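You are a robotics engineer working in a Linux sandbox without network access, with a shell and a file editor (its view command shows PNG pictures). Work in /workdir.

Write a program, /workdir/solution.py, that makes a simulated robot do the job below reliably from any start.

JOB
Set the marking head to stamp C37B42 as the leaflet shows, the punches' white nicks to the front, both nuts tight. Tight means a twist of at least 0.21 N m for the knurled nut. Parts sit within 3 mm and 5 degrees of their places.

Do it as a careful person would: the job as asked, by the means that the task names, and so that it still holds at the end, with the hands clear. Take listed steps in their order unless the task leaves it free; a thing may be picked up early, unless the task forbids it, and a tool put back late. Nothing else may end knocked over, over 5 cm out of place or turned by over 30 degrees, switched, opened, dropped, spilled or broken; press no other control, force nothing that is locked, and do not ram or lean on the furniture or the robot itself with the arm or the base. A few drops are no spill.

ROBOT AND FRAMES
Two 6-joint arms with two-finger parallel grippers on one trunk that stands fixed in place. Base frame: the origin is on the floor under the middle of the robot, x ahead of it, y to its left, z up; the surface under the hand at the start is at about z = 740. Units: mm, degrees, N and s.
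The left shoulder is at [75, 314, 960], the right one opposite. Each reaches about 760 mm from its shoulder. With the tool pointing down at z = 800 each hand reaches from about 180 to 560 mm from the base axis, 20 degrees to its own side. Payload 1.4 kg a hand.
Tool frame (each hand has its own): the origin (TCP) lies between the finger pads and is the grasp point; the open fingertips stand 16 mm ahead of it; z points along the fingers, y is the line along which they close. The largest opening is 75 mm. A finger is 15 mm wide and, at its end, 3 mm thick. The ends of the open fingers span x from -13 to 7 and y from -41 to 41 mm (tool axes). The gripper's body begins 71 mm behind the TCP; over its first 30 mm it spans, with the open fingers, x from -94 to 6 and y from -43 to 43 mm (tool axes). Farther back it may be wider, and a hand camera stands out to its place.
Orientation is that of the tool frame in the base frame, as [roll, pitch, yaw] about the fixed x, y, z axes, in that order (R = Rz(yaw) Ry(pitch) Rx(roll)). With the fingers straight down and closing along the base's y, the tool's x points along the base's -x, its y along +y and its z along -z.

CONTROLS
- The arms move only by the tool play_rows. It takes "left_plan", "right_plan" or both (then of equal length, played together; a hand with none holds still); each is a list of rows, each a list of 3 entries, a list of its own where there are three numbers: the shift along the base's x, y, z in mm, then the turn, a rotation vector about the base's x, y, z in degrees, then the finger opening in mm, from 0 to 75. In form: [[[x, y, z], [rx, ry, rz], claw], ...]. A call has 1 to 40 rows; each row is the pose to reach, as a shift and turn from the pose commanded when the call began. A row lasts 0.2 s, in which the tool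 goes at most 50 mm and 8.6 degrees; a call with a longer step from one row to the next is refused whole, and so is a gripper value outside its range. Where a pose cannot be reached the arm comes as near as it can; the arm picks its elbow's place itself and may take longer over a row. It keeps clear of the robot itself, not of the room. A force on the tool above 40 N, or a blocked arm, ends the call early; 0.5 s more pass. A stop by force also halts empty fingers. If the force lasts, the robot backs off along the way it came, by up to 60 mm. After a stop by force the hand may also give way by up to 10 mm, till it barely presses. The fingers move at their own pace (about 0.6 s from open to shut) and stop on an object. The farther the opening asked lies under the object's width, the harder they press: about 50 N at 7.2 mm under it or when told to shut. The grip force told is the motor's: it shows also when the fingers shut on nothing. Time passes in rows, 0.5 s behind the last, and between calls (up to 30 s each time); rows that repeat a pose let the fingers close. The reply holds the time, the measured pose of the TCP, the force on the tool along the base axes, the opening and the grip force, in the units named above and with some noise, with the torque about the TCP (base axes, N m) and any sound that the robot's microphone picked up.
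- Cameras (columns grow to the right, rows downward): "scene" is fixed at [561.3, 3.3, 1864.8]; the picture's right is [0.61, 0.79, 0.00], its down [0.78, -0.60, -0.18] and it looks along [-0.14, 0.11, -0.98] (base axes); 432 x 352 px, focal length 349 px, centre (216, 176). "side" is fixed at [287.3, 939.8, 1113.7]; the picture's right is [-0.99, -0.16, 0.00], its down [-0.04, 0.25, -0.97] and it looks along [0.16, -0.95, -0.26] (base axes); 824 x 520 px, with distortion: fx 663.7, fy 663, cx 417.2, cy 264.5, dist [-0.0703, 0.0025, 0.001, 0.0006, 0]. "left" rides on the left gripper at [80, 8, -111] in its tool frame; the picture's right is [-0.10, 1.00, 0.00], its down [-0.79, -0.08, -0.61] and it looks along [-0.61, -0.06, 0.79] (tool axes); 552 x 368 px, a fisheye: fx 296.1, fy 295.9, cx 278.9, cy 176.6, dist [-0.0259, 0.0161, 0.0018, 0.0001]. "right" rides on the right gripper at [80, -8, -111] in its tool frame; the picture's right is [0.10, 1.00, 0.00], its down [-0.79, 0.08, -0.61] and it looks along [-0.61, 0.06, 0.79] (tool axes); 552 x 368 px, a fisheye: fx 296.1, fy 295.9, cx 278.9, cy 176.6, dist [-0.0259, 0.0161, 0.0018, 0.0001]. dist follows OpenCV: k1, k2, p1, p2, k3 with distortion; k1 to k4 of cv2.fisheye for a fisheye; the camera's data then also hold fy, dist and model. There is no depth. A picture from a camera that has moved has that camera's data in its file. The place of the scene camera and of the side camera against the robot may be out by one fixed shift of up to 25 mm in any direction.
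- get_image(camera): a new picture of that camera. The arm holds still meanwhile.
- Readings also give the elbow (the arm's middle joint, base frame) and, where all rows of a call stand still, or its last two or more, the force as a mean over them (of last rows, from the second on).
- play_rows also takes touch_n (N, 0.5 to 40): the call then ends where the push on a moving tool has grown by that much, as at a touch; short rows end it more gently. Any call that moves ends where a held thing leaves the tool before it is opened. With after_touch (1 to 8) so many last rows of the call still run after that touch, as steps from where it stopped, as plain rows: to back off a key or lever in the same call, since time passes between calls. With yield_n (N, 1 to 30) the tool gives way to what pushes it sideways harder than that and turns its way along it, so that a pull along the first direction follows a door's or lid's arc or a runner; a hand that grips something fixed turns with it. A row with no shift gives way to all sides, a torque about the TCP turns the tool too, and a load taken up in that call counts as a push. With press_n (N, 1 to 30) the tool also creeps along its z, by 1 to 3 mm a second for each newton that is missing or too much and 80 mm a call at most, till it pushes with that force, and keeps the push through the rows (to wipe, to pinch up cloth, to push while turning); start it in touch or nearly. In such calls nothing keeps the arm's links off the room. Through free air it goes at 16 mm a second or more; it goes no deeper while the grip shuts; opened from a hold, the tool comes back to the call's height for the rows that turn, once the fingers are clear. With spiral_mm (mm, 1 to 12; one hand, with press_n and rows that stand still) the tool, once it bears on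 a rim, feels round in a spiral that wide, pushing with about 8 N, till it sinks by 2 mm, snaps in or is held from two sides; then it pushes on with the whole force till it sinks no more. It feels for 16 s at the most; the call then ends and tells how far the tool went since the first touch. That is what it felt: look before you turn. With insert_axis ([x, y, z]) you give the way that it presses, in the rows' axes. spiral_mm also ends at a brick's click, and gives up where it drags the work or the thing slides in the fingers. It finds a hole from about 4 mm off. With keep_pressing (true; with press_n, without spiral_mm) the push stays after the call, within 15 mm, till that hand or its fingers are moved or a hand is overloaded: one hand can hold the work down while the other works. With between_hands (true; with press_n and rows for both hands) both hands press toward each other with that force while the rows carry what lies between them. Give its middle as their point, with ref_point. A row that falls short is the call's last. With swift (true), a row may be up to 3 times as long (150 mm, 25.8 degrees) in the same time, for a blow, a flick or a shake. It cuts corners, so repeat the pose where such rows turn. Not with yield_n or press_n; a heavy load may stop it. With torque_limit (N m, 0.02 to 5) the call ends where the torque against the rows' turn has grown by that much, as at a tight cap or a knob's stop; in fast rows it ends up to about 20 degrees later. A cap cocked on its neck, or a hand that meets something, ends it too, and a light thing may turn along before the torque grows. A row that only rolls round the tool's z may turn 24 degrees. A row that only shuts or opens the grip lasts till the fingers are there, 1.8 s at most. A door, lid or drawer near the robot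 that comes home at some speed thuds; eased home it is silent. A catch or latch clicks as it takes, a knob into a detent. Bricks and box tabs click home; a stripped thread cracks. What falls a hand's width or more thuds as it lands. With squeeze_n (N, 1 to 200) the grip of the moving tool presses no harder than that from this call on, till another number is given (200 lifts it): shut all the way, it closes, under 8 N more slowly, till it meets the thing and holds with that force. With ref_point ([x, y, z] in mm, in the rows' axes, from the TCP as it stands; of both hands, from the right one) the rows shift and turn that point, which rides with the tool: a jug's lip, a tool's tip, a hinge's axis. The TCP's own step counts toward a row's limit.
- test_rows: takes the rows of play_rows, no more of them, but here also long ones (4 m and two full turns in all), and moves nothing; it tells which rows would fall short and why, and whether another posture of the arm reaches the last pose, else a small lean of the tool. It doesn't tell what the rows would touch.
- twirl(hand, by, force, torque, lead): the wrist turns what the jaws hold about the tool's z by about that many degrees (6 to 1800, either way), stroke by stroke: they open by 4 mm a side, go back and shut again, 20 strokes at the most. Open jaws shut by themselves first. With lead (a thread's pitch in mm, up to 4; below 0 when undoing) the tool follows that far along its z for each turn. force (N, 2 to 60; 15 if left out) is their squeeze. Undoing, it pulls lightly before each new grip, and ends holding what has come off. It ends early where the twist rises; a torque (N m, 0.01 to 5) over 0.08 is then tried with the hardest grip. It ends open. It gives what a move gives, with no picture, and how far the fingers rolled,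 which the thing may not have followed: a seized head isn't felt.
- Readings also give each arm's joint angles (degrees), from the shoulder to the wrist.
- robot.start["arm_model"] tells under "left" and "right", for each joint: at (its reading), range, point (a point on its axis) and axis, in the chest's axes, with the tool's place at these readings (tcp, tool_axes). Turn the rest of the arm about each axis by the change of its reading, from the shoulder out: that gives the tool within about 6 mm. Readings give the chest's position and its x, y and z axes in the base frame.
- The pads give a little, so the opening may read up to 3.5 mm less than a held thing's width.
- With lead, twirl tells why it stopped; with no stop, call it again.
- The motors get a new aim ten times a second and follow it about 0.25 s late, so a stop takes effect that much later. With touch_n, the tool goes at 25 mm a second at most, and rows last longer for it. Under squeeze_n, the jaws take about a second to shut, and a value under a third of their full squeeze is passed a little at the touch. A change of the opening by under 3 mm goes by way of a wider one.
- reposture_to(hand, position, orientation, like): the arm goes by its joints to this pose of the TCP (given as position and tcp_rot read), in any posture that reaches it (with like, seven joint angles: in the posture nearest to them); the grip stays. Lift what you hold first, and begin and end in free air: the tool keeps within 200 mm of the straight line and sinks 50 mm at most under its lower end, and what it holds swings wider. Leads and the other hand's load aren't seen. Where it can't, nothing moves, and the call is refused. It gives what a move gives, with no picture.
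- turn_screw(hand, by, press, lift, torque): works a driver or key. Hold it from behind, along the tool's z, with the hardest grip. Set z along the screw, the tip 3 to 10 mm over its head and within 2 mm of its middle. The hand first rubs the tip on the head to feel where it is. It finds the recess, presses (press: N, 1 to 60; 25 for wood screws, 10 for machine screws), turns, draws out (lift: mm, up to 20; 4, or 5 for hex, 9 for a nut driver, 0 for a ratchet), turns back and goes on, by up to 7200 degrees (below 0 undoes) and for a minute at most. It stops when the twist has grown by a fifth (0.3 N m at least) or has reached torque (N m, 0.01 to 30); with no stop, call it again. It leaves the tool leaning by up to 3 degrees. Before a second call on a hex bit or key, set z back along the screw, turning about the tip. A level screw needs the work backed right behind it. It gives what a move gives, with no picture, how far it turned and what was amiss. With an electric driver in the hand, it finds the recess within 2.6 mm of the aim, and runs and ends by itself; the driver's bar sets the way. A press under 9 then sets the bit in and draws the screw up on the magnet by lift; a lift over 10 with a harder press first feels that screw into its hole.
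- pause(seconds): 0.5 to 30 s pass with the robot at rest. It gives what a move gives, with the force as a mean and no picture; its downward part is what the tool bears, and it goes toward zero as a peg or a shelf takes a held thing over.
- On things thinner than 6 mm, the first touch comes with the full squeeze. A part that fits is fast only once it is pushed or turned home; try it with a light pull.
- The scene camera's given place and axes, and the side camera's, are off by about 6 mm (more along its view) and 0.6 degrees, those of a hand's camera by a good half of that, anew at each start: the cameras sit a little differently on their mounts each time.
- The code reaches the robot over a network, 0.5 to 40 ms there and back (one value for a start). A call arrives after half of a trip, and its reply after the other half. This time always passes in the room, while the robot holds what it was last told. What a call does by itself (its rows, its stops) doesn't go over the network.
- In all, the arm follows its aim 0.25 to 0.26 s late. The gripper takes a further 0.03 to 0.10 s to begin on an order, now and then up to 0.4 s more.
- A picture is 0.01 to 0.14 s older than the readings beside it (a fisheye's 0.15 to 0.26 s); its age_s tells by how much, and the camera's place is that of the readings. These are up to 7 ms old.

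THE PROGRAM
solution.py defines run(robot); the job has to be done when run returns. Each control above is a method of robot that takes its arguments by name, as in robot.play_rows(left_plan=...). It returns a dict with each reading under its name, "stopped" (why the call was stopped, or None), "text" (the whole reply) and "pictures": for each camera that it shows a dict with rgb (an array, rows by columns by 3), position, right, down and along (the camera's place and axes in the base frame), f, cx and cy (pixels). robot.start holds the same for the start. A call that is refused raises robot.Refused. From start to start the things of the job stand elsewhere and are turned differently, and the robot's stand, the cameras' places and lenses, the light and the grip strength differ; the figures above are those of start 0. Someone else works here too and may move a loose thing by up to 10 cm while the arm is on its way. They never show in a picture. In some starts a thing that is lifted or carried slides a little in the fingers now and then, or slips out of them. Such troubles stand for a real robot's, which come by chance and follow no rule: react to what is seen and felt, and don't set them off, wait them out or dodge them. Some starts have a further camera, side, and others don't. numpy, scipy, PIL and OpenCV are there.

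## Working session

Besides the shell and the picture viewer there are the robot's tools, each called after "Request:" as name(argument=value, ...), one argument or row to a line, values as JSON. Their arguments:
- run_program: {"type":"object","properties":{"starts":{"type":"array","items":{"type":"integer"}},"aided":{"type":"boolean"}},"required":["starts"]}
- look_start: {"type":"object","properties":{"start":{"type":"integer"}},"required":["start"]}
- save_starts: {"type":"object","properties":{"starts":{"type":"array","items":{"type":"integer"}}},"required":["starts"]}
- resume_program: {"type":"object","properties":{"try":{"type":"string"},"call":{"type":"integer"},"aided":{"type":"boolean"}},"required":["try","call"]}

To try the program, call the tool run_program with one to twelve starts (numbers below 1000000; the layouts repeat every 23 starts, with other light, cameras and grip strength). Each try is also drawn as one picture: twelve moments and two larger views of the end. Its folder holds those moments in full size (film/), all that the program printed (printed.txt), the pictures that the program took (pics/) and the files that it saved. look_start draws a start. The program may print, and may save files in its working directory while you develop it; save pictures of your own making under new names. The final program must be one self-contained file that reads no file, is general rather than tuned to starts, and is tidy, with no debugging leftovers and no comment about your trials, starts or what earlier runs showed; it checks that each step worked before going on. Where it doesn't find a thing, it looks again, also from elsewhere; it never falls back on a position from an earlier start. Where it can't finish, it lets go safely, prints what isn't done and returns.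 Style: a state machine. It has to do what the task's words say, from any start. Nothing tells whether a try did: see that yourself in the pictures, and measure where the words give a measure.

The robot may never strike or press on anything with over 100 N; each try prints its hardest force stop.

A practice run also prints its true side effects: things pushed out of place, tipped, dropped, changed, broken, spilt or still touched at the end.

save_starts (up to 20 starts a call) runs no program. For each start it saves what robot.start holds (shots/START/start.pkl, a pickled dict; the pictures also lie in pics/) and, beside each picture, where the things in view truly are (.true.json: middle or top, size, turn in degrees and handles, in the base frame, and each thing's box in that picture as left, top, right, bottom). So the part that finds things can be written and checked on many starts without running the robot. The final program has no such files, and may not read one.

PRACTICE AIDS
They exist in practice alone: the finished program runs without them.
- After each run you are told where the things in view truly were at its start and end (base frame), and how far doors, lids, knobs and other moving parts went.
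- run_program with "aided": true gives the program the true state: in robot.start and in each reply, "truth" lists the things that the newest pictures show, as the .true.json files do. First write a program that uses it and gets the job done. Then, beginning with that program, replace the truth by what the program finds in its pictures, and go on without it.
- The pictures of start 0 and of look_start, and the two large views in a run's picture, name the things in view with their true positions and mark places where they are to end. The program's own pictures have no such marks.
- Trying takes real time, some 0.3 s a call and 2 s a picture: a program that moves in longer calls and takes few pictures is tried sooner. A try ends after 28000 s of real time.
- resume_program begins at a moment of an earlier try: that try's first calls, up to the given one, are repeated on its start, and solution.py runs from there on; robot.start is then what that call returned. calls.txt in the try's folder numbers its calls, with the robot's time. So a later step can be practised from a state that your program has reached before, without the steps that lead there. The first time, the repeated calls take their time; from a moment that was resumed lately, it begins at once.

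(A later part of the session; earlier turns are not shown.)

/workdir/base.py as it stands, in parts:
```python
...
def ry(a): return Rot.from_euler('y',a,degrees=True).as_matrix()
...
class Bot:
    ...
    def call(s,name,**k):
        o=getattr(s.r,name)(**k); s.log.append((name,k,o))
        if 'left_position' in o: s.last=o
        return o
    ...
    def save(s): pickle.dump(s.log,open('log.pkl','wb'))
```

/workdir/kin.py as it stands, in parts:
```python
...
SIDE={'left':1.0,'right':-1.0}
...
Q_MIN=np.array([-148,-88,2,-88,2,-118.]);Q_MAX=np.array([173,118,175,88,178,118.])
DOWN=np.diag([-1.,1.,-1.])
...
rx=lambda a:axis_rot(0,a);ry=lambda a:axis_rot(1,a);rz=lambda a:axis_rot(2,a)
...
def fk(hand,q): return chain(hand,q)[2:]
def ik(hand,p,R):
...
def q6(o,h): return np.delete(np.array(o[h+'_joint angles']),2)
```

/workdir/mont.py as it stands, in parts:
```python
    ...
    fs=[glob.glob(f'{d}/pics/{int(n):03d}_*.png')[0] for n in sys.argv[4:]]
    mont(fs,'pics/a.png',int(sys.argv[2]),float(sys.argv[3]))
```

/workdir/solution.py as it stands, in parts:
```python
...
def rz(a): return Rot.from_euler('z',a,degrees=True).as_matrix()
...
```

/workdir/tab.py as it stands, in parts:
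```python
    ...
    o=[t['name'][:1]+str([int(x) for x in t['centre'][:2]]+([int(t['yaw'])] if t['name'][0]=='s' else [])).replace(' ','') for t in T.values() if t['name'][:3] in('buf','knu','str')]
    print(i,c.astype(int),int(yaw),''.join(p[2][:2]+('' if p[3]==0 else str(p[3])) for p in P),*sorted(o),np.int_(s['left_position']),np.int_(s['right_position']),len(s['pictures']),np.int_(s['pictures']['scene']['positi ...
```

Request:
run_program(
  starts=[0,1],
  aided=true,
)

```text
start 0: the program crashed; ended at 26 s after 29 calls; force stops 0; side effects: none; picture: runs/005_start0/film.png
truly, at the start (base frame, mm): letter c punch middle [440.0, 279.0, 770.0], turned -78.0 degrees; figure three punch middle [483.0, 329.0, 770.0], turned -78.0 degrees; figure seven punch middle [416.0, 397.0, 770.0], turned -78.0 degrees; letter b punch middle [432.0, 319.0, 770.0], turned -78.0 degrees; figure four punch middle [491.0, 290.0, 770.0], turned -78.0 degrees; figure two punch middle [475.0, 368.0, 770.0], turned -78.0 degrees; stripper plate middle [611.0, -155.0, 758.0], turned -75.0 degrees; buffer sleeve middle [689.0, 67.0, 748.0], turned -163.0 degrees; buffer sleeve middle [600.0, 47.0, 748.0], turned 27.0 degrees; knurled nut middle [520.0, -105.0, 747.0], turned 92.0 degrees; knurled nut middle [492.0, -273.0, 747.0], turned -55.0 degrees; figure eight punch middle [424.0, 358.0, 770.0], turned -78.0 degrees; figure one punch middle [467.0, 407.0, 770.0], turned -78.0 degrees; type block middle [458.0, 324.0, 750.0], turned -78.0 degrees; letter h punch middle [448.0, 240.0, 770.0], turned -78.0 degrees; figure five punch middle [499.0, 251.0, 770.0], turned -78.0 degrees
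truly, at the end (base frame, mm): letter c punch middle [440.0, 279.0, 770.0], turned -78.0 degrees; figure three punch middle [483.0, 329.0, 770.0], turned -78.0 degrees; figure seven punch middle [416.0, 397.0, 770.0], turned -78.0 degrees; letter b punch middle [432.0, 319.0, 770.0], turned -78.0 degrees; figure four punch middle [491.0, 290.0, 770.0], turned -78.0 degrees; figure two punch middle [475.0, 368.0, 770.0], turned -78.0 degrees; stripper plate middle [611.0, -155.0, 758.0], turned -75.0 degrees; buffer sleeve middle [689.0, 67.0, 748.0], turned -163.0 degrees; buffer sleeve middle [600.0, 47.0, 748.0], turned 27.0 degrees; knurled nut middle [520.0, -105.0, 747.0], turned 92.0 degrees; knurled nut middle [492.0, -273.0, 747.0], turned -55.0 degrees; figure five punch middle [499.0, 251.0, 770.0], turned -78.0 degrees; letter h punch middle [448.0, 240.0, 770.0], turned -78.0 degrees; type block middle [458.0, 324.0, 750.0], turned -78.0 degrees; figure eight punch middle [424.0, 358.0, 770.0], turned -78.0 degrees; figure one punch middle [467.0, 407.0, 770.0], turned -78.0 degrees
0, -1.6, -0.7] 10.2 None
 [ 0.5  0.5 -0.5  0.5  0.5  0.5] [ 0.67  1.55 -1.08  1.04  0.89  0.82] [-0.3 -0.7 -5.8] [3.7, -2.4, 0.4] 10.9 None
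 [0. 0. 0. 0. 0. 0.] [ 0.17  0.95 -0.58  0.64  0.29  0.32] [-1.  -1.  -5.5] [-1.9, 0.7, -0.5] 11.7 None
 [-1. -1.  1. -1. -1. -1.] [-0.83 -0.45  0.92 -0.76 -0.61 -0.78] [-1.4 -0.5 -4.8] [8.5, -3.9, 0.6] 12.5 None
 [-3. -3.  3. -3. -3. -3.] [-2.83 -2.45  3.12 -3.06 -2.71 -2.88] [-1.  -0.3 -5.2] [-1.1, 0.7, -0.9] 13.4 None
 [-2.5 -2.5  2.5 -2.5 -2.5 -2.5] [-2.73 -2.45  3.12 -2.66 -2.61 -2.88] [-1.9  2.4 -3.7] [-2.6, 2.0, -1.5] 14.1 None
 [-2. -2.  2. -2. -2. -2.] [-2.23 -2.45  2.72 -2.16 -2.31 -2.28] [-2.   2.1 -0.3] [-3.7, 2.3, -0.6] 14.8 None
 [-1.5 -1.5  1.5 -1.5 -1.5 -1.5] [-1.73 -2.15  2.02 -1.46 -1.81 -1.68] [-1.7  2.   2.5] [-7.9, 4.2, 0.1] 15.6 None
 [-1. -1.  1. -1. -1. -1.] [-1.33 -1.55  1.42 -1.16 -1.51 -1.28] [-0.6  1.9  2.3] [-7.5, 2.9, -2.6] 16.4 None
 [-0.9 -0.9  0.9 -0.9 -0.9 -0.9] [-1.33 -1.55  1.42 -1.16 -1.51 -1.28] [-0.4  2.2  2.9] [-3.6, 1.2, -0.9] 17.1 None
 [-0.8 -0.8  0.8 -0.8 -0.8 -0.8] [-1.13 -1.55  1.42 -1.16 -1.41 -1.18] [-0.5  1.5  3.3] [-3.5, 1.7, -0.2] 17.8 None
 [-0.7 -0.7  0.7 -0.7 -0.7 -0.7] [-1.03 -1.55  1.42 -1.16 -1.41 -1.08] [-0.5  1.6  3.3] [-4.7, 2.0, -0.5] 18.6 None
 [-0.6 -0.6  0.6 -0.6 -0.6 -0.6] [-1.03 -1.55  1.42 -1.16 -1.41 -1.08] [-0.3  2.3  3.7] [-2.8, 1.8, 0.5] 19.3 None
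 [-0.5 -0.5  0.5 -0.5 -0.5 -0.5] [-0.83 -1.05  0.62 -0.26 -1.01 -0.88] [-0.5  2.   3.2] [-4.6, 1.5, -1.0] 20.0 None
 [0. 0. 0. 0. 0. 0.] [-0.33 -0.95  0.62 -0.26 -0.71 -0.38] [-0.7  1.1  4.3] [-2.5, 1.5, 0.4] 20.7 None
[-0.23 -0.95  0.62 -0.26 -0.71 -0.38]
Traceback (most recent call last):
  File "solution.py", line 84, in run
    goq([q0+a*sg+1.8*(-1)**i*(1-i/10) for i in range(11)],'dither')
    ~~~^^^^^^^^^^^^^^^^^^^^^^^^^^^^^^^^^^^^^^^^^^^^^^^^^^^^^^^^^^^^
  File "solution.py", line 76, in goq
    o=b.call('play_rows',left_plan=rows);st['q']=qs[-1]
  File "solution.py", line 11, in call
    o=getattr(s.r,name)(**k); s.log.append((name,k,o))
Refused: row 1 steps farther than a row can; nothing moved

start 1: the program crashed; ended at 26 s after 29 calls; force stops 0; side effects: none; picture: runs/005_start1/film.png
truly, at the start (base frame, mm): letter c punch middle [556.0, 246.0, 770.0], turned -76.0 degrees; figure three punch middle [596.0, 298.0, 770.0], turned -76.0 degrees; figure seven punch middle [526.0, 363.0, 770.0], turned -76.0 degrees; letter b punch middle [546.0, 285.0, 770.0], turned -76.0 degrees; figure four punch middle [606.0, 259.0, 770.0], turned -76.0 degrees; figure two punch middle [587.0, 337.0, 770.0], turned -76.0 degrees; stripper plate middle [587.0, -274.0, 758.0], turned -89.0 degrees; buffer sleeve middle [400.0, -330.0, 748.0], turned -73.0 degrees; buffer sleeve middle [490.0, -121.0, 748.0], turned 62.0 degrees; knurled nut middle [423.0, -269.0, 747.0], turned 51.0 degrees; knurled nut middle [496.0, -240.0, 747.0], turned -66.0 degrees; figure eight punch middle [536.0, 324.0, 770.0], turned -76.0 degrees; figure one punch middle [577.0, 375.0, 770.0], turned -76.0 degrees; plate rest middle [587.0, -274.0, 747.0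], turned -89.0 degrees; type block middle [571.0, 292.0, 750.0], turned -76.0 degrees
truly, at the end (base frame, mm): letter c punch middle [556.0, 246.0, 770.0], turned -76.0 degrees; figure three punch middle [596.0, 298.0, 770.0], turned -76.0 degrees; figure seven punch middle [526.0, 363.0, 770.0], turned -76.0 degrees; letter b punch middle [546.0, 285.0, 770.0], turned -76.0 degrees; figure four punch middle [606.0, 259.0, 770.0], turned -76.0 degrees; figure two punch middle [587.0, 337.0, 770.0], turned -76.0 degrees; stripper plate middle [587.0, -274.0, 758.0], turned -89.0 degrees; buffer sleeve middle [400.0, -330.0, 748.0], turned -73.0 degrees; buffer sleeve middle [490.0, -121.0, 748.0], turned 62.0 degrees; knurled nut middle [423.0, -269.0, 747.0], turned 51.0 degrees; knurled nut middle [496.0, -240.0, 747.0], turned -66.0 degrees; letter h punch middle [565.0, 208.0, 770.0], turned -76.0 degrees; figure five punch middle [616.0, 220.0, 770.0], turned -76.0 degrees; type block middle [571.0, 292.0, 750.0], turned -76.0 degrees; figure eight punch middle [536.0, 324.0, 770.0], turned -76.0 degrees; figure one punch middle [577.0, 375.0, 770.0], turned -76.0 degrees
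6.3, -3.0, -0.8] 10.0 None
 [ 0.5  0.5 -0.5  0.5  0.5  0.5] [ 0.77  1.25 -0.78  0.94  0.79  0.62] [-1.4 -1.1 -5.2] [6.4, -1.8, 0.1] 10.8 None
 [0. 0. 0. 0. 0. 0.] [ 0.27  0.75 -0.48  0.64  0.59  0.42] [-1.4 -0.9 -4.7] [5.3, -2.7, 0.4] 11.5 None
 [-1. -1.  1. -1. -1. -1.] [-0.73 -0.35  1.02 -0.76 -0.51 -0.48] [-1.8 -0.4 -6.1] [0.7, 0.3, -0.4] 12.2 None
 [-3. -3.  3. -3. -3. -3.] [-2.63 -2.35  2.52 -2.26 -2.41 -2.58] [-1.8 -1.4 -4. ] [4.2, -1.9, 0.4] 12.9 None
 [-2.5 -2.5  2.5 -2.5 -2.5 -2.5] [-2.53 -2.35  2.72 -2.46 -2.31 -2.48] [-1.1  0.7 -2.6] [3.8, -1.5, 0.4] 13.7 None
 [-2. -2.  2. -2. -2. -2.] [-2.33 -2.25  2.62 -1.96 -2.31 -2.28] [-2.4  2.8 -1.5] [-2.8, 1.4, -1.1] 14.4 None
 [-1.5 -1.5  1.5 -1.5 -1.5 -1.5] [-1.83 -2.15  1.82 -1.46 -1.91 -1.68] [-0.9  1.8  3.2] [-3.3, 1.1, 0.0] 15.1 None
 [-1. -1.  1. -1. -1. -1.] [-1.33 -1.75  1.52 -1.26 -1.61 -1.58] [-0.5  1.8  3.4] [-2.2, 1.9, -0.5] 15.8 None
 [-0.9 -0.9  0.9 -0.9 -0.9 -0.9] [-1.03 -1.55  1.22 -0.86 -1.11 -1.28] [-0.8  1.1  3.4] [-6.5, 2.6, -1.2] 16.5 None
 [-0.8 -0.8  0.8 -0.8 -0.8 -0.8] [-1.03 -1.55  1.22 -0.86 -1.11 -1.28] [-0.5  1.7  3.9] [-2.6, 1.8, 0.1] 17.2 None
 [-0.7 -0.7  0.7 -0.7 -0.7 -0.7] [-0.93 -1.55  1.22 -0.86 -1.01 -1.18] [-0.5  1.9  4.3] [-2.8, 2.5, -0.1] 18.0 None
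 [-0.6 -0.6  0.6 -0.6 -0.6 -0.6] [-0.83 -1.55  1.22 -0.86 -1.01 -1.08] [-0.8  1.3  4.7] [-4.4, 2.4, -0.7] 18.7 None
 [-0.5 -0.5  0.5 -0.5 -0.5 -0.5] [-0.73 -1.45  1.22 -0.86 -0.91 -0.98] [-0.8  1.3  4.4] [-3.0, 2.0, -0.1] 19.4 None
 [0. 0. 0. 0. 0. 0.] [-0.33 -0.75  0.62 -0.26 -0.41 -0.28] [-0.4  2.4  2.9] [-8.8, 3.4, -1.4] 20.2 None
[-0.23 -0.65  0.42 -0.16 -0.41 -0.18]
Traceback (most recent call last):
  File "solution.py", line 84, in run
    goq([q0+a*sg+1.8*(-1)**i*(1-i/10) for i in range(11)],'dither')
    ~~~^^^^^^^^^^^^^^^^^^^^^^^^^^^^^^^^^^^^^^^^^^^^^^^^^^^^^^^^^^^^
  File "solution.py", line 76, in goq
    o=b.call('play_rows',left_plan=rows);st['q']=qs[-1]
  File "solution.py", line 11, in call
    o=getattr(s.r,name)(**k); s.log.append((name,k,o))
Refused: row 1 steps farther than a row can; nothing moved
```

```bash
cd /workdir; head -14 runs/005_start0/printed.txt | cut -c1-130
```

```text
[ 19.62547783  32.24845812  85.28227529  29.06316888 101.10732227
  16.28294787] [ 0.17452217 -0.64845812  0.21772471  0.13683112 -0.40732227 -0.18294787] 1.5
 [ 3.  3. -3.  3.  3.  3.] [ 2.87  2.15 -2.18  2.64  2.79  2.92] [-1.1  0.8  2.7] [-8.7, 4.3, -1.0] 2.3 None
 [ 3.  3. -3.  3.  3.  3.] [ 2.87  2.25 -2.28  2.64  2.79  2.82] [-0.8  0.8  2.9] [-4.3, 3.1, -1.6] 3.0 None
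 [ 2.8  2.8 -2.8  2.8  2.8  2.8] [ 2.77  2.15 -2.58  2.84  2.69  2.82] [-0.3  0.7  3.7] [-0.1, -0.4, 0.0] 3.7 None
 [ 2.6  2.6 -2.6  2.6  2.6  2.6] [ 2.67  2.15 -2.48  2.34  2.69  2.82] [ 0.8 -1.1  3.7] [4.5, -1.9, 0.6] 4.4 None
 [ 2.4  2.4 -2.4  2.4  2.4  2.4] [ 2.67  2.15 -2.48  2.34  2.69  2.82] [ 0.6 -1.5  2.7] [0.2, -1.3, 0.9] 5.2 None
 [ 2.2  2.2 -2.2  2.2  2.2  2.2] [ 2.57  2.15 -2.48  2.34  2.69  2.72] [ 0.5 -2.1  1.9] [0.1, -0.3, 0.9] 5.9 None
 [ 2.  2. -2.  2.  2.  2.] [ 2.17  2.15 -2.38  2.24  1.99  2.32] [ 0.3 -2.1  0.6] [2.8, -2.0, 0.9] 6.6 None
 [ 1.8  1.8 -1.8  1.8  1.8  1.8] [ 1.97  2.15 -2.38  2.24  1.99  2.12] [ 0.4 -1.5  0.3] [-0.1, -0.9, -0.2] 7.3 None
 [ 1.6  1.6 -1.6  1.6  1.6  1.6] [ 1.77  2.15 -2.38  2.24  1.89  2.02] [ 0.2 -1.3 -0.7] [4.8, -2.2, 0.3] 8.1 None
 [ 1.4  1.4 -1.4  1.4  1.4  1.4] [ 1.67  2.05 -1.68  1.54  1.69  1.72] [-0.3 -1.9 -4. ] [4.5, -2.6, 0.3] 8.8 None
 [ 1.2  1.2 -1.2  1.2  1.2  1.2] [ 1.47  2.05 -1.68  1.44  1.49  1.62] [-0.2 -1.7 -5.3] [4.1, -1.5, -0.7] 9.5 None
 [ 1.  1. -1.  1.  1.  1.] [ 1.27  2.05 -1.68  1.54  1.39  1.42] [-0.1 -1.4 -5.5] [4.0, -1.6, -0.7] 10.2 None
```

```bash
cd /workdir; cat base.py kin.py > solution.py; cat >> solution.py <<'E'
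def run(robot):
    b=Bot(robot);h='left';rng=np.random.default_rng(0);t0=time.time()
    try:
        p=np.array([540,150,920.]);R=ry(-35)@DOWN
        o=b.call('reposture_to',hand=h,position=p.tolist(),orientation=Rot.from_matrix(R).as_euler('xyz',degrees=True).tolist())
        q0=ik(h,p,R)[0]
        st={'q':q0}
        def goq(qs,tag=''):
            p0,R0=fk(h,st['q']);rows=[]
            for q in qs:
                p,R=fk(h,q);rows.append([(p-p0).tolist(),Rot.from_matrix(R@R0.T).as_rotvec(degrees=True).tolist(),75])
            o=b.call('play_rows',left_plan=rows,swift=True);st['q']=qs[-1]
            return np.r_[q6(o,h)-qs[-1],o[h+'_position']-p]
        np.set_printoptions(suppress=True,linewidth=200,precision=2)
        d=np.array([.3,.8,-.6,.45,.5,.4])
        for A,B,N in [(0,0,1),(1,1,8),(1.5,.5,8),(2,.5,8),(3,.5,8),(1.5,.5,16),(2,.5,16),(2,.2,30),(1,.3,16)]:
            E=[]
            for k in range(10):
                q=q0+rng.uniform(-1,1,6)
                E.append(goq([q]+[q+d*(-1)**i*a for i,a in enumerate(np.linspace(A,B,N))]+[q]))
            print(A,B,N,round(time.time()-t0),'\n',np.mean(E,0),'\n',np.std(E,0))
    finally:
        b.save()
E
```

```text
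(no output)
```

Request:
run_program(
  starts=[0],
  aided=true,
)

```text
start 0: the program ran to its end; ended at 307 s after 91 calls; force stops 0; side effects: none; picture: runs/006_start0/film.png
truly, at the start (base frame, mm): letter c punch middle [440.0, 279.0, 770.0], turned -78.0 degrees; figure three punch middle [483.0, 329.0, 770.0], turned -78.0 degrees; figure seven punch middle [416.0, 397.0, 770.0], turned -78.0 degrees; letter b punch middle [432.0, 319.0, 770.0], turned -78.0 degrees; figure four punch middle [491.0, 290.0, 770.0], turned -78.0 degrees; figure two punch middle [475.0, 368.0, 770.0], turned -78.0 degrees; stripper plate middle [611.0, -155.0, 758.0], turned -75.0 degrees; buffer sleeve middle [689.0, 67.0, 748.0], turned -163.0 degrees; buffer sleeve middle [600.0, 47.0, 748.0], turned 27.0 degrees; knurled nut middle [520.0, -105.0, 747.0], turned 92.0 degrees; knurled nut middle [492.0, -273.0, 747.0], turned -55.0 degrees; figure eight punch middle [424.0, 358.0, 770.0], turned -78.0 degrees; figure one punch middle [467.0, 407.0, 770.0], turned -78.0 degrees; type block middle [458.0, 324.0, 750.0], turned -78.0 degrees; letter h punch middle [448.0, 240.0, 770.0], turned -78.0 degrees; figure five punch middle [499.0, 251.0, 770.0], turned -78.0 degrees
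truly, at the end (base frame, mm): letter c punch middle [440.0, 279.0, 770.0], turned -78.0 degrees; figure three punch middle [483.0, 329.0, 770.0], turned -78.0 degrees; figure seven punch middle [416.0, 397.0, 770.0], turned -78.0 degrees; letter b punch middle [432.0, 319.0, 770.0], turned -78.0 degrees; figure four punch middle [491.0, 290.0, 770.0], turned -78.0 degrees; figure two punch middle [475.0, 368.0, 770.0], turned -78.0 degrees; stripper plate middle [611.0, -155.0, 758.0], turned -75.0 degrees; buffer sleeve middle [689.0, 67.0, 748.0], turned -163.0 degrees; buffer sleeve middle [600.0, 47.0, 748.0], turned 27.0 degrees; knurled nut middle [520.0, -105.0, 747.0], turned 92.0 degrees; knurled nut middle [492.0, -273.0, 747.0], turned -55.0 degrees; figure five punch middle [499.0, 251.0, 770.0], turned -78.0 degrees; letter h punch middle [448.0, 240.0, 770.0], turned -78.0 degrees; type block middle [458.0, 324.0, 750.0], turned -78.0 degrees; figure eight punch middle [424.0, 358.0, 770.0], turned -78.0 degrees; figure one punch middle [467.0, 407.0, 770.0], turned -78.0 degrees
0 0 1 7 
 [-0.01 -0.14 -0.01  0.07 -0.05 -0.01 -0.12 -0.07  0.97] 
 [0.16 0.49 0.44 0.32 0.25 0.24 2.15 1.96 5.73]
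1 1 8 19 
 [-0.03  0.06  0.08  0.07 -0.17 -0.02 -0.64  0.06 -1.19] 
 [0.06 0.14 0.13 0.23 0.1  0.09 0.72 0.51 1.56]
1.5 0.5 8 30 
 [ 0.02  0.07  0.07  0.06 -0.08 -0.01 -0.79 -0.24 -1.26] 
 [0.06 0.14 0.19 0.14 0.1  0.11 0.69 0.41 1.53]
2 0.5 8 40 
 [ 0.01  0.14  0.11  0.05 -0.05  0.01 -0.79  0.07 -1.97] 
 [0.04 0.14 0.12 0.14 0.11 0.05 0.49 0.31 1.14]
3 0.5 8 50 
 [-0.03  0.07  0.1   0.11 -0.11 -0.03 -0.98  0.39 -1.4 ] 
 [0.03 0.08 0.22 0.21 0.1  0.1  0.59 0.5  0.54]
1.5 0.5 16 66 
 [-0.02  0.12  0.03  0.13 -0.12 -0.02 -0.79  0.11 -1.51] 
 [0.04 0.11 0.14 0.13 0.09 0.07 0.74 0.5  0.8 ]
2 0.5 16 84 
 [-0.06  0.13 -0.03  0.12 -0.17 -0.1  -0.27  0.39 -1.09] 
 [0.06 0.13 0.08 0.12 0.12 0.08 0.61 0.54 1.11]
2 0.2 30 114 
 [-0.04  0.14 -0.04  0.16 -0.07 -0.01 -0.45  0.28 -1.25] 
 [0.04 0.09 0.14 0.14 0.12 0.11 0.4  0.4  0.86]
1 0.3 16 135 
 [-0.02  0.23 -0.04  0.15  0.03 -0.02 -0.56  0.52 -2.2 ] 
 [0.06 0.22 0.16 0.14 0.12 0.11 0.72 0.52 1.95]
```

```bash
cd /workdir; cat > dev1.py <<'E'
import cv2,pickle,time,os
BAND=np.array([.3,.8,-.6,.45,.5,.4])
class Bot:
    def __init__(s,robot):
        s.r=robot; s.last=robot.start; s.log=[('start',{},robot.start)]; s.claw={'left':75,'right':75}; s.cmd={}
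        for h in SIDE:
            q=q6(s.last,h);p,R=fk(h,q)
            s.call('reposture_to',hand=h,position=p.tolist(),orientation=Rot.from_matrix(R).as_euler('xyz',degrees=True).tolist());s.cmd[h]=q
    def call(s,name,**k):
        o=getattr(s.r,name)(**k)
        if 'left_position' in o: s.last=o
        else: o={**s.last,**o}
        s.log.append((name,k,o))
        if o['stopped'] or 'out of reach' in o['text']: print(len(s.log)-1,o['stopped'],[l for l in o['text'].split('\n') if 'reach' in l])
        return o
    def goq(s,h,qs,**k):
        p0,R0=fk(h,s.cmd[h]);rows=[]
        for q in qs:
            p,R=fk(h,q);rows.append([(p-p0).tolist(),Rot.from_matrix(R@R0.T).as_rotvec(degrees=True).tolist(),s.claw[h]])
        s.cmd[h]=qs[-1]
        return s.call('play_rows',**{h+'_plan':rows},**k)
    def go(s,h,p,yaw,tilt,roll=0,dither=True):
        q,m=ik(h,np.array(p,float),rz(yaw)@ry(-tilt)@rx(roll)@DOWN)
        if m<2 or (q<Q_MIN+2).any() or (q>Q_MAX-2).any(): return False
        q0=s.cmd[h];n=1
        while True:
            qs=np.linspace(q0,q,n+1);P,R=fk(h,qs)
            if np.linalg.norm(np.diff(P,axis=0),axis=1).max()<45 and Rot.from_matrix(R[1:]@R[:-1].transpose(0,2,1)).magnitude().max()<.14: break
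            n+=1
        s.goq(h,list(qs[1:])+([q+BAND*(-1)**i*a for i,a in enumerate(np.linspace(2,.5,6))] if dither else [])+[q]);return True
    def pic(s,c): return s.call('get_image',camera=c)
    def save(s): pickle.dump(s.log,open('log.pkl','wb'))
E
cat kin.py dev1.py > solution.py; cat >> solution.py <<'E'
def run(robot):
    b=Bot(robot);rng=np.random.default_rng(0)
    try:
        for h in ('left','right'):
            s=SIDE[h]
            b.go(h,[450,200*s,950],0,20)
            n=0
            while n<22:
                if b.go(h,[rng.uniform(490,600),rng.uniform(30,170),rng.uniform(870,920)],rng.uniform(-35,35)-10*s,rng.uniform(5,45),rng.uniform(-12,12)):
                    b.pic(h);n+=1
            if h=='left':
                for p,y,t in [([480,324,850],12,10),([500,324,840],12,30),([480,300,830],40,30),([480,340,830],-20,20),([440,320,815],12,40)]:
                    if b.go(h,p,y,t): b.pic(h)
            else:
                b.go(h,[600,0,950],0,45)
                for p,y,t in [([720,-100,960],0,62),([690,30,960],10,62),([720,-100,900],0,60),([640,-155,830],15,42),([630,-200,810],35,40),([610,-110,810],-10,42),([530,-105,790],0,20),([530,-105,790],30,40),([500,-273,790],30,5),([500,-273,790],-40,35)]:
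                    if b.go(h,p,y,t): b.pic(h)
                    else: print('no',p)
            b.go(h,[400,300*s,950],0,10)
            for c in (50,30,16,0,75):
                b.claw[h]=c;b.goq(h,[b.cmd[h]]*4);b.pic(h)
            b.go(h,[300,400*s,980],0,0)
        b.go('left',[400,130,950],0,0)
        b.go('right',[400,-40,990],80,60)
        for y in (0,-45,-90,45,80):
            if b.go('left',[400,130,950],y,0): b.pic('right');b.pic('side')
    finally:
        b.save()
E
```

```text
(no output)
```

Request:
run_program(
  starts=[0,23,46],
  aided=true,
)

```text
start 0: the program ran to its end; ended at 224 s after 161 calls; force stops 0; side effects: none; picture: runs/007_start0/film.png
truly, at the start (base frame, mm): letter c punch middle [440.0, 279.0, 770.0], turned -78.0 degrees; figure three punch middle [483.0, 329.0, 770.0], turned -78.0 degrees; figure seven punch middle [416.0, 397.0, 770.0], turned -78.0 degrees; letter b punch middle [432.0, 319.0, 770.0], turned -78.0 degrees; figure four punch middle [491.0, 290.0, 770.0], turned -78.0 degrees; figure two punch middle [475.0, 368.0, 770.0], turned -78.0 degrees; stripper plate middle [611.0, -155.0, 758.0], turned -75.0 degrees; buffer sleeve middle [689.0, 67.0, 748.0], turned -163.0 degrees; buffer sleeve middle [600.0, 47.0, 748.0], turned 27.0 degrees; knurled nut middle [520.0, -105.0, 747.0], turned 92.0 degrees; knurled nut middle [492.0, -273.0, 747.0], turned -55.0 degrees; figure eight punch middle [424.0, 358.0, 770.0], turned -78.0 degrees; figure one punch middle [467.0, 407.0, 770.0], turned -78.0 degrees; type block middle [458.0, 324.0, 750.0], turned -78.0 degrees; letter h punch middle [448.0, 240.0, 770.0], turned -78.0 degrees; figure five punch middle [499.0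, 251.0, 770.0], turned -78.0 degrees
truly, at the end (base frame, mm): letter c punch middle [440.0, 279.0, 770.0], turned -78.0 degrees; figure three punch middle [483.0, 329.0, 770.0], turned -78.0 degrees; figure seven punch middle [416.0, 397.0, 770.0], turned -78.0 degrees; letter b punch middle [432.0, 319.0, 770.0], turned -78.0 degrees; figure four punch middle [491.0, 290.0, 770.0], turned -78.0 degrees; figure two punch middle [475.0, 368.0, 770.0], turned -78.0 degrees; stripper plate middle [611.0, -155.0, 758.0], turned -75.0 degrees; buffer sleeve middle [689.0, 67.0, 748.0], turned -163.0 degrees; buffer sleeve middle [600.0, 47.0, 748.0], turned 27.0 degrees; knurled nut middle [520.0, -105.0, 747.0], turned 92.0 degrees; knurled nut middle [492.0, -273.0, 747.0], turned -55.0 degrees; letter h punch middle [448.0, 240.0, 770.0], turned -78.0 degrees; figure five punch middle [499.0, 251.0, 770.0], turned -78.0 degrees; type block middle [458.0, 324.0, 750.0], turned -78.0 degrees; figure eight punch middle [424.0, 358.0, 770.0], turned -78.0 degrees; plate rest middle [611.0, -155.0, 747.0], turned -75.0 degrees
no [690, 30, 960]

start 23: the program ran to its end; ended at 221 s after 161 calls; force stops 0; side effects: none; picture: runs/007_start23/film.png
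truly, at the start (base frame, mm): letter c punch middle [440.0, 280.0, 770.0], turned -78.0 degrees; figure three punch middle [483.0, 329.0, 770.0], turned -78.0 degrees; figure seven punch middle [416.0, 397.0, 770.0], turned -78.0 degrees; letter b punch middle [432.0, 319.0, 770.0], turned -78.0 degrees; figure four punch middle [491.0, 290.0, 770.0], turned -78.0 degrees; figure two punch middle [475.0, 368.0, 770.0], turned -78.0 degrees; stripper plate middle [611.0, -155.0, 758.0], turned -75.0 degrees; buffer sleeve middle [689.0, 67.0, 748.0], turned -163.0 degrees; buffer sleeve middle [600.0, 48.0, 748.0], turned 27.0 degrees; knurled nut middle [520.0, -105.0, 747.0], turned 92.0 degrees; knurled nut middle [492.0, -273.0, 747.0], turned -55.0 degrees; letter h punch middle [448.0, 240.0, 770.0], turned -78.0 degrees; figure eight punch middle [424.0, 358.0, 770.0], turned -78.0 degrees; figure five punch middle [499.0, 251.0, 770.0], turned -78.0 degrees; type block middle [457.0, 324.0, 750.0], turned -78.0 degrees; figure one punch middle [467.0, 408.0, 770.0], turned -78.0 degrees
truly, at the end (base frame, mm): letter c punch middle [440.0, 280.0, 770.0], turned -78.0 degrees; figure three punch middle [483.0, 329.0, 770.0], turned -78.0 degrees; figure seven punch middle [416.0, 397.0, 770.0], turned -78.0 degrees; letter b punch middle [432.0, 319.0, 770.0], turned -78.0 degrees; figure four punch middle [491.0, 290.0, 770.0], turned -78.0 degrees; figure two punch middle [475.0, 368.0, 770.0], turned -78.0 degrees; stripper plate middle [610.0, -154.0, 758.0], turned -75.0 degrees; buffer sleeve middle [689.0, 67.0, 748.0], turned -163.0 degrees; buffer sleeve middle [600.0, 48.0, 748.0], turned 27.0 degrees; knurled nut middle [438.0, -110.0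, 747.0], turned 87.0 degrees; knurled nut middle [492.0, -273.0, 747.0], turned -55.0 degrees; letter h punch middle [448.0, 240.0, 770.0], turned -78.0 degrees; figure five punch middle [499.0, 251.0, 770.0], turned -78.0 degrees; type block middle [457.0, 324.0, 750.0], turned -78.0 degrees; figure eight punch middle [424.0, 358.0, 770.0], turned -78.0 degrees; plate rest middle [610.0, -154.0, 747.0], turned -75.0 degrees
no [690, 30, 960]

start 46: the program ran to its end; ended at 221 s after 161 calls; force stops 0; side effects: none; picture: runs/007_start46/film.png
truly, at the start (base frame, mm): letter c punch middle [440.0, 280.0, 770.0], turned -78.0 degrees; figure three punch middle [483.0, 329.0, 770.0], turned -78.0 degrees; figure seven punch middle [416.0, 397.0, 770.0], turned -78.0 degrees; letter b punch middle [432.0, 319.0, 770.0], turned -78.0 degrees; figure four punch middle [491.0, 290.0, 770.0], turned -78.0 degrees; figure two punch middle [475.0, 368.0, 770.0], turned -78.0 degrees; stripper plate middle [611.0, -155.0, 758.0], turned -75.0 degrees; buffer sleeve middle [689.0, 67.0, 748.0], turned -163.0 degrees; buffer sleeve middle [600.0, 48.0, 748.0], turned 27.0 degrees; knurled nut middle [520.0, -105.0, 747.0], turned 92.0 degrees; knurled nut middle [492.0, -273.0, 747.0], turned -55.0 degrees; letter h punch middle [448.0, 240.0, 770.0], turned -78.0 degrees; figure eight punch middle [424.0, 358.0, 770.0], turned -78.0 degrees; figure five punch middle [499.0, 251.0, 770.0], turned -78.0 degrees; type block middle [457.0, 324.0, 750.0], turned -78.0 degrees; figure one punch middle [467.0, 408.0, 770.0], turned -78.0 degrees
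truly, at the end (base frame, mm): letter c punch middle [440.0, 280.0, 770.0], turned -78.0 degrees; figure three punch middle [483.0, 329.0, 770.0], turned -78.0 degrees; figure seven punch middle [416.0, 397.0, 770.0], turned -78.0 degrees; letter b punch middle [432.0, 319.0, 770.0], turned -78.0 degrees; figure four punch middle [491.0, 290.0, 770.0], turned -78.0 degrees; figure two punch middle [475.0, 368.0, 770.0], turned -78.0 degrees; stripper plate middle [611.0, -155.0, 758.0], turned -75.0 degrees; buffer sleeve middle [689.0, 67.0, 748.0], turned -163.0 degrees; buffer sleeve middle [600.0, 48.0, 748.0], turned 27.0 degrees; knurled nut middle [520.0, -105.0, 747.0], turned 92.0 degrees; knurled nut middle [492.0, -273.0, 747.0], turned -55.0 degrees; letter h punch middle [448.0, 240.0, 770.0], turned -78.0 degrees; figure five punch middle [499.0, 251.0, 770.0], turned -78.0 degrees; type block middle [457.0, 324.0, 750.0], turned -78.0 degrees; figure eight punch middle [424.0, 358.0, 770.0], turned -78.0 degrees; plate rest middle [611.0, -155.0, 747.0], turned -75.0 degrees
no [690, 30, 960]
```

```bash
cd /workdir; ls -l --time-style=full-iso runs/00[789]*/solution.py runs/00[789]*/log.pkl; ls runs/007*/pics/*.png | sed 's/.*\///; s/.png//' | tr '\n' ' '; df -h . | tail -1
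```

```text
-rw-r--r-- 1 agent agent 54534720 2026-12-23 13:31:24.673228012 +0000 runs/007_start0/log.pkl
-rw-r--r-- 1 agent agent     5024 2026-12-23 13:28:17.838750062 +0000 runs/007_start0/solution.py
-rw-r--r-- 1 agent agent 54534057 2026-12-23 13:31:16.817227680 +0000 runs/007_start23/log.pkl
-rw-r--r-- 1 agent agent     5024 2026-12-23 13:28:13.697087220 +0000 runs/007_start23/solution.py
-rw-r--r-- 1 agent agent 54534151 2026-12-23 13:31:13.077227523 +0000 runs/007_start46/log.pkl
-rw-r--r-- 1 agent agent     5024 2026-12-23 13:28:13.819494797 +0000 runs/007_start46/solution.py
000_left 000_right 000_scene 000_side 006_left 009_left 011_left 014_left 016_left 019_left 021_left 024_left 026_left 029_left 031_left 034_left 036_left 039_left 041_left 044_left 046_left 049_left 051_left 053_left 056_left 058_left 061_left 063_left 066_left 068_left 071_left 074_left 077_left 079_left 081_left 083_left 089_right 091_right 094_right 096_right 098_right 101_right 103_right 105_right 108_right 110_right 112_right 115_right 117_right 119_right 122_right 124_right 126_right 129_right 131_right 133_right 136_right 138_right 140_right 142_right 145_right 147_right 149_right 151_right 154_right 156_right 158_right 162_right 164_right 166_right 168_right 170_right 176_right 177_side 180_right 181_side 183_right 184_side 186_right 187_side 190_right 191_side 000_left 000_right 000_scene 000_side 006_left 008_left 011_left 013_left 016_left 018_left 021_left 023_left 026_left 028_left 031_left 033_left 036_left 038_left 041_left 043_left 046_left 048_left 050_left 053_left 055_left 058_left 060_left 063_left 065_left 068_left 070_left 074_left 076_left 078_left 081_left 083_left 088_right 091_right 093_right 095_right 098_right 100_right 102_right 105_right 107_right 109_right 112_right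 114_right 116_right 119_right 121_right 123_right 126_right 128_right 130_right 132_right 135_right 137_right 139_right 141_right 144_right 146_right 148_right 150_right 153_right 155_right 157_right 161_right 163_right 165_right 167_right 169_right 175_right 176_side 179_right 180_side 182_right 183_side 185_right 186_side 189_right 190_side 000_left 000_right 000_scene 000_side 006_left 008_left 011_left 013_left 016_left 018_left 021_left 023_left 026_left 028_left 031_left 033_left 036_left 038_left 041_left 043_left 046_left 048_left 050_left 053_left 055_left 058_left 060_left 063_left 065_left 068_left 070_left 074_left 076_left 078_left 081_left 083_left 088_right 091_right 093_right 095_right 098_right 100_right 102_right 105_right 107_right 109_right 112_right 114_right 116_right 119_right 121_right 123_right 126_right 128_right 130_right 132_right 135_right 137_right 139_right 141_right 144_right 146_right 148_right 150_right 153_right 155_right 157_right 161_right 163_right 165_right 167_right 169_right 175_right 176_side 179_right 180_side 182_right 183_side 185_right 186_side 189_right 190_side /dev/vda        252G  1.8G   80G   3% /
```

```bash
cd /workdir; cat > vw.py <<'E'
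import pickle,cv2,numpy as np,glob
np.set_printoptions(precision=2,suppress=True,linewidth=190)
def load(run):
    L=pickle.load(open(f'runs/{run}/log.pkl','rb'))
    return [(k['camera'],o['pictures'][k['camera']],o) for n,k,o in L if n=='get_image']
def up(im,s): return cv2.resize(im,None,fx=s,fy=s,interpolation=cv2.INTER_CUBIC if s>=1 else cv2.INTER_AREA)
def grid(ims,cols,out='pics/a.png',labels=None):
    H=max(i.shape[0] for i in ims);W=max(i.shape[1] for i in ims);o=[]
    for k,i in enumerate(ims):
        if i.ndim==2: i=np.dstack([i]*3)
        c=np.zeros((H,W,3),np.uint8);c[:i.shape[0],:i.shape[1]]=np.clip(i,0,255)
        if labels is not None: cv2.putText(c,str(labels[k]),(3,14),0,0.5,(255,255,0),1)
        o.append(c)
    while len(o)%cols:o.append(o[0]*0)
    cv2.imwrite(out,np.vstack([np.hstack(o[i:i+cols]) for i in range(0,len(o),cols)])[...,::-1])
def flip(im): return np.ascontiguousarray(im[::-1,::-1])
def gam(im,g=.6): return (255*(im/255.)**g).astype(np.uint8)
E
python -c "
from vw import *
P=load('007_start0')
ids=[54,55,56,57,59,61]
grid([up(flip(P[i][1]['rgb']),1.7) for i in ids[:4]],2,labels=ids)
ids=[68,70,72,74]
grid([gam(up(flip(P[i][1]['rgb']),1)) for i in ids]+[gam(P[i][1]['rgb'][:368,150:702]) for i in (69,73)],3,'pics/b.png')
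"
```

```text
(no output)
```

View /workdir/pics/a.png

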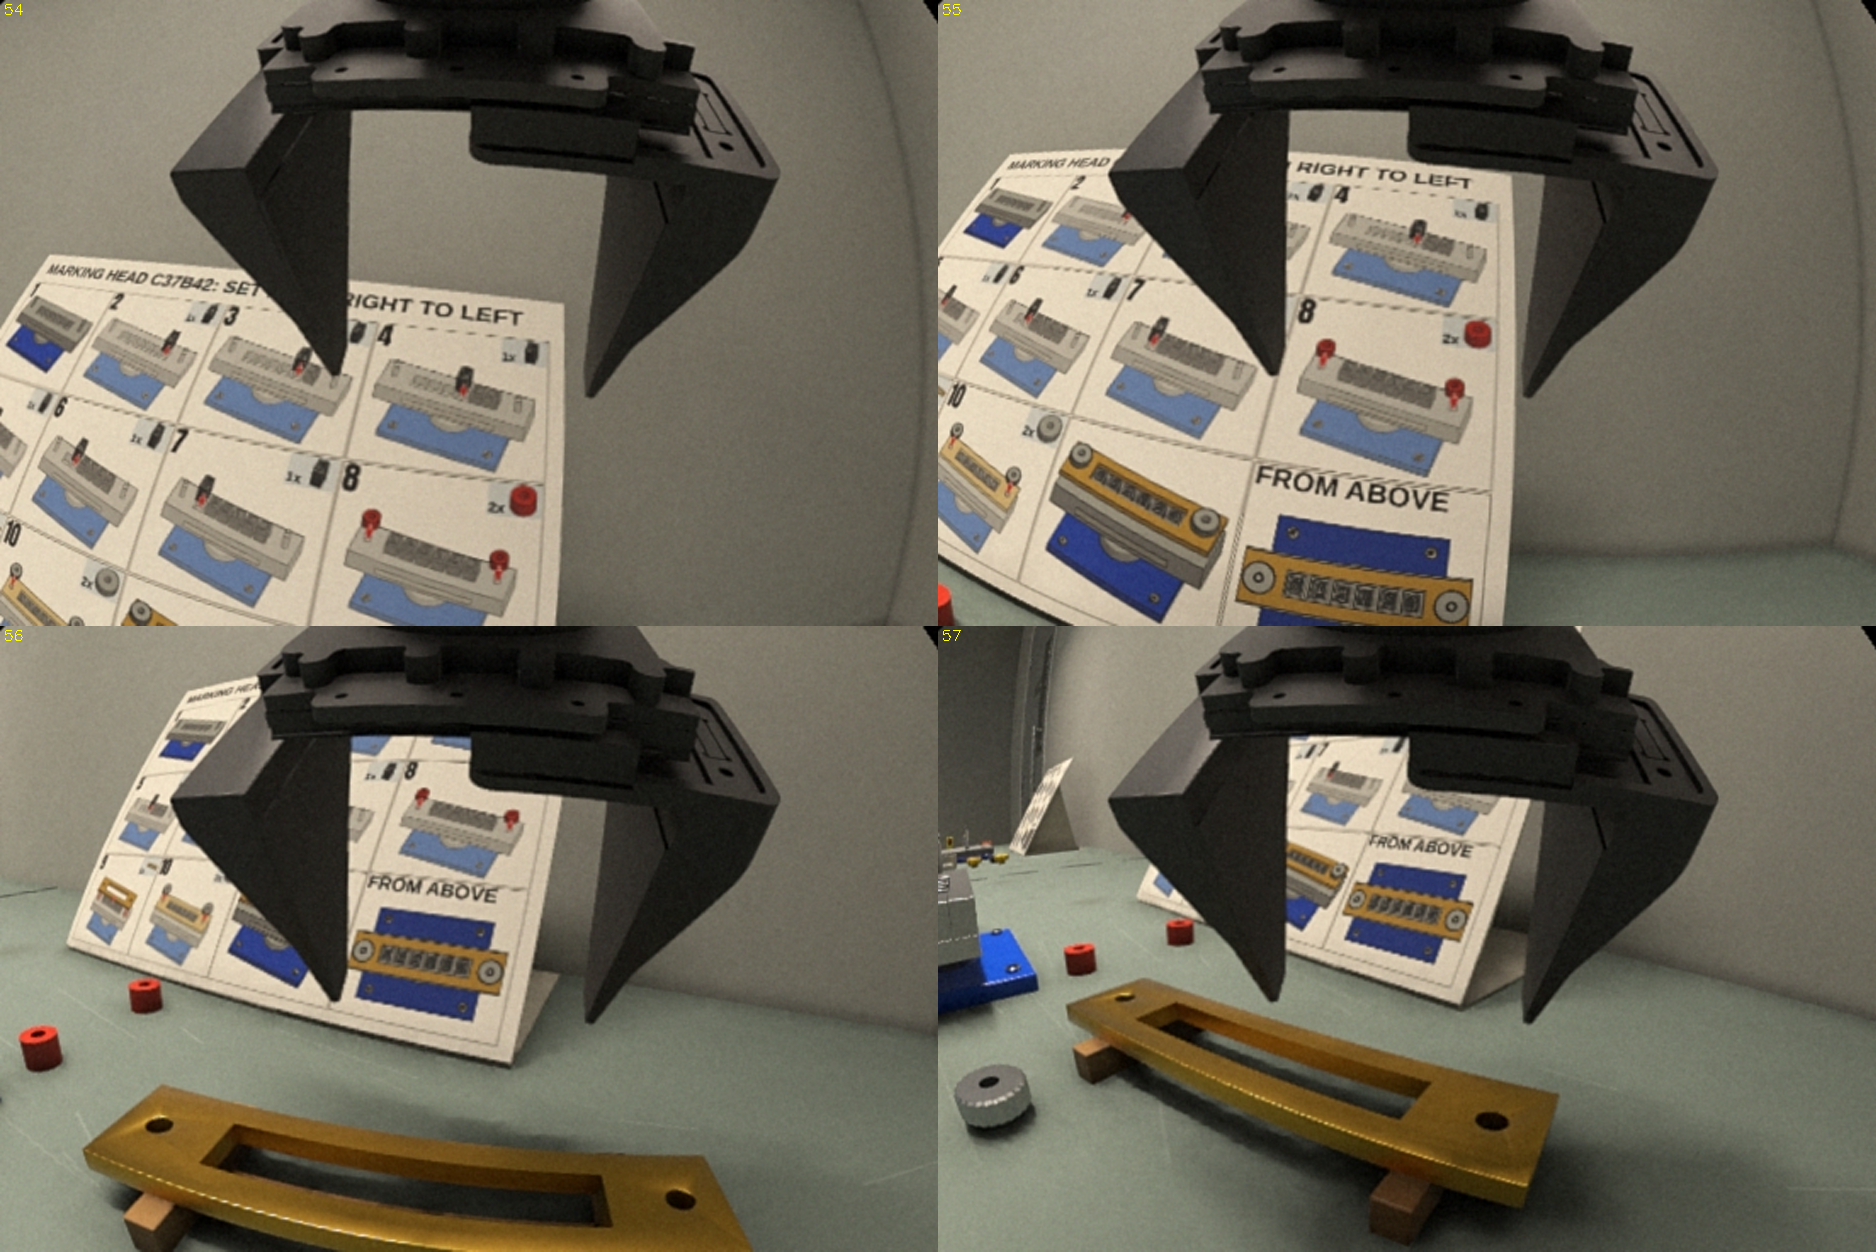

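View /workdir/pics/b.png

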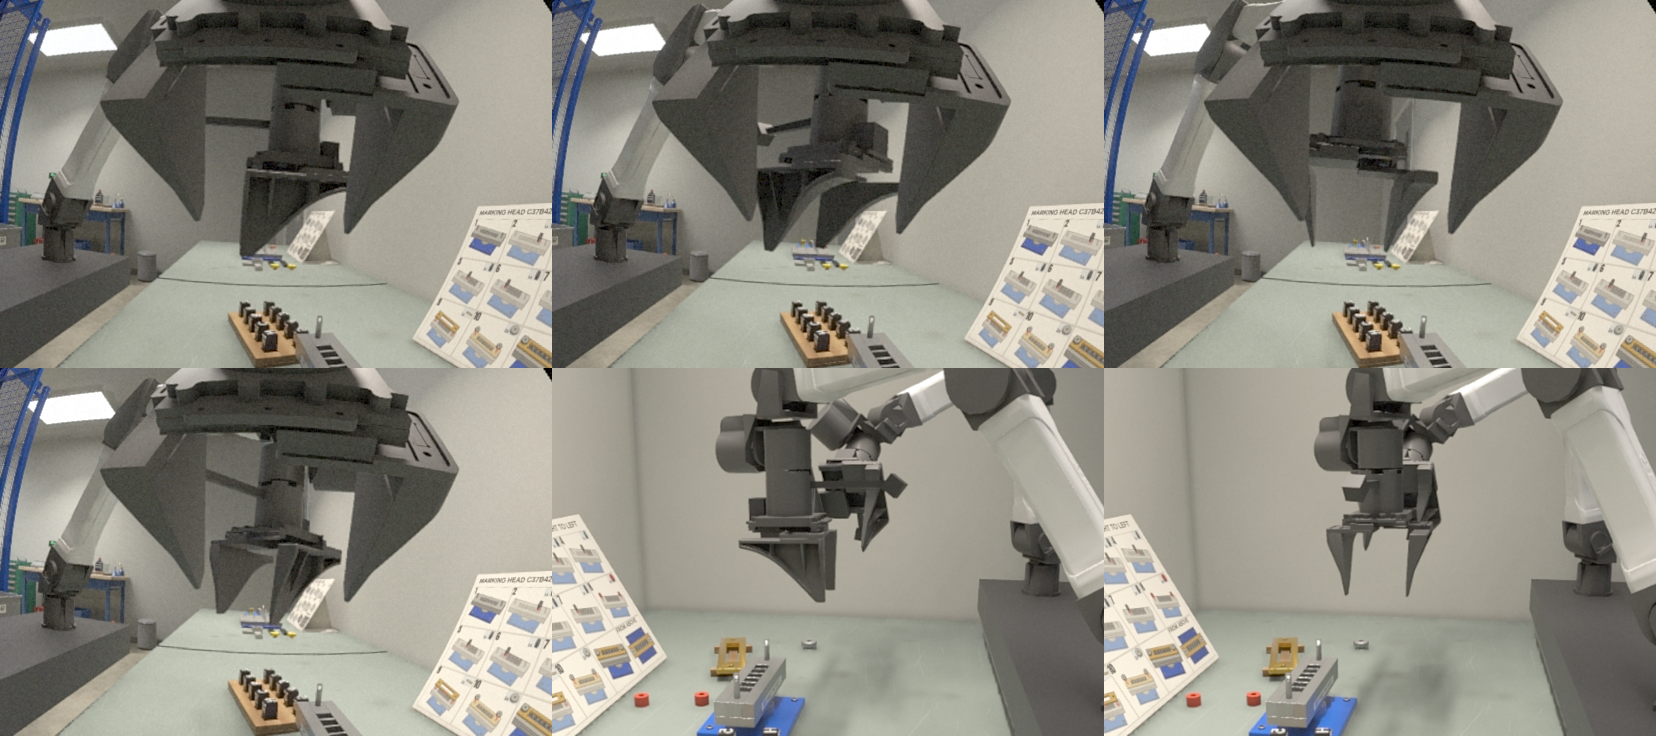

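```bash
cd /workdir; cat > cam.py <<'E'
from kin import *
from vw import *
class Cam:
    def __init__(s,d):
        s.p=np.array(d['position'],float);M=np.array([d['right'],d['down'],d['along']]).T;u,_,v=np.linalg.svd(M);s.R=u@v
        s.f=np.array([d['f'],d.get('fy',d['f'])]);s.c=np.array([d['cx'],d['cy']])-0.5;s.k=d.get('dist');s.model=d.get('model');s.rgb=d['rgb']
    def pix(s,X):
        r=np.hypot(X[...,0],X[...,1])+1e-9
        if s.model=='fisheye':
            t=np.arctan2(r,X[...,2]);t2=t*t;k=s.k
            m=(t*(1+t2*(k[0]+t2*(k[1]+t2*(k[2]+t2*k[3]))))/r)[...,None]*X[...,:2]
        else:
            m=X[...,:2]/X[...,2:]
            if s.k is not None:
                k=s.k;x,y=m[...,0],m[...,1];r2=x*x+y*y;g=1+r2*(k[0]+r2*(k[1]+r2*k[4]))
                m=np.stack([x*g+2*k[2]*x*y+k[3]*(r2+2*x*x),y*g+k[2]*(r2+2*y*y)+2*k[3]*x*y],-1)
        return m*s.f+s.c
    def proj(s,X): return s.pix((np.asarray(X,float)-s.p)@s.R)
    def warp(s,o,a,b,W,H):
        u,v=np.meshgrid(np.arange(W)-W/2,np.arange(H)-H/2)
        m=s.proj(np.array(o)+u[...,None]*np.array(a)+v[...,None]*np.array(b)).astype(np.float32)
        return cv2.remap(s.rgb,m,None,cv2.INTER_CUBIC)
E
python -c "
from cam import *
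P=load('007_start0')
ids=[32,34,36,41]
grid([gam(up(flip(P[i][1]['rgb'])[130:],1.7),.8) for i in ids]+[gam(up(flip(P[i][1]['rgb'])[130:],1.7),.8) for i in (26,60)],2,labels=ids+[26,60])
for i in ids+[26,60]: print(P[i][2][P[i][0]+'_position'])
"
```

```text
[508.6, 111.4, 917.7]
[505.7, 32.6, 891.5]
[571.2, 52.9, 900.3]
[507.8, 71.4, 906.5]
[438.3, 320.2, 812.7]
[529.4, -105.2, 789.1]
```

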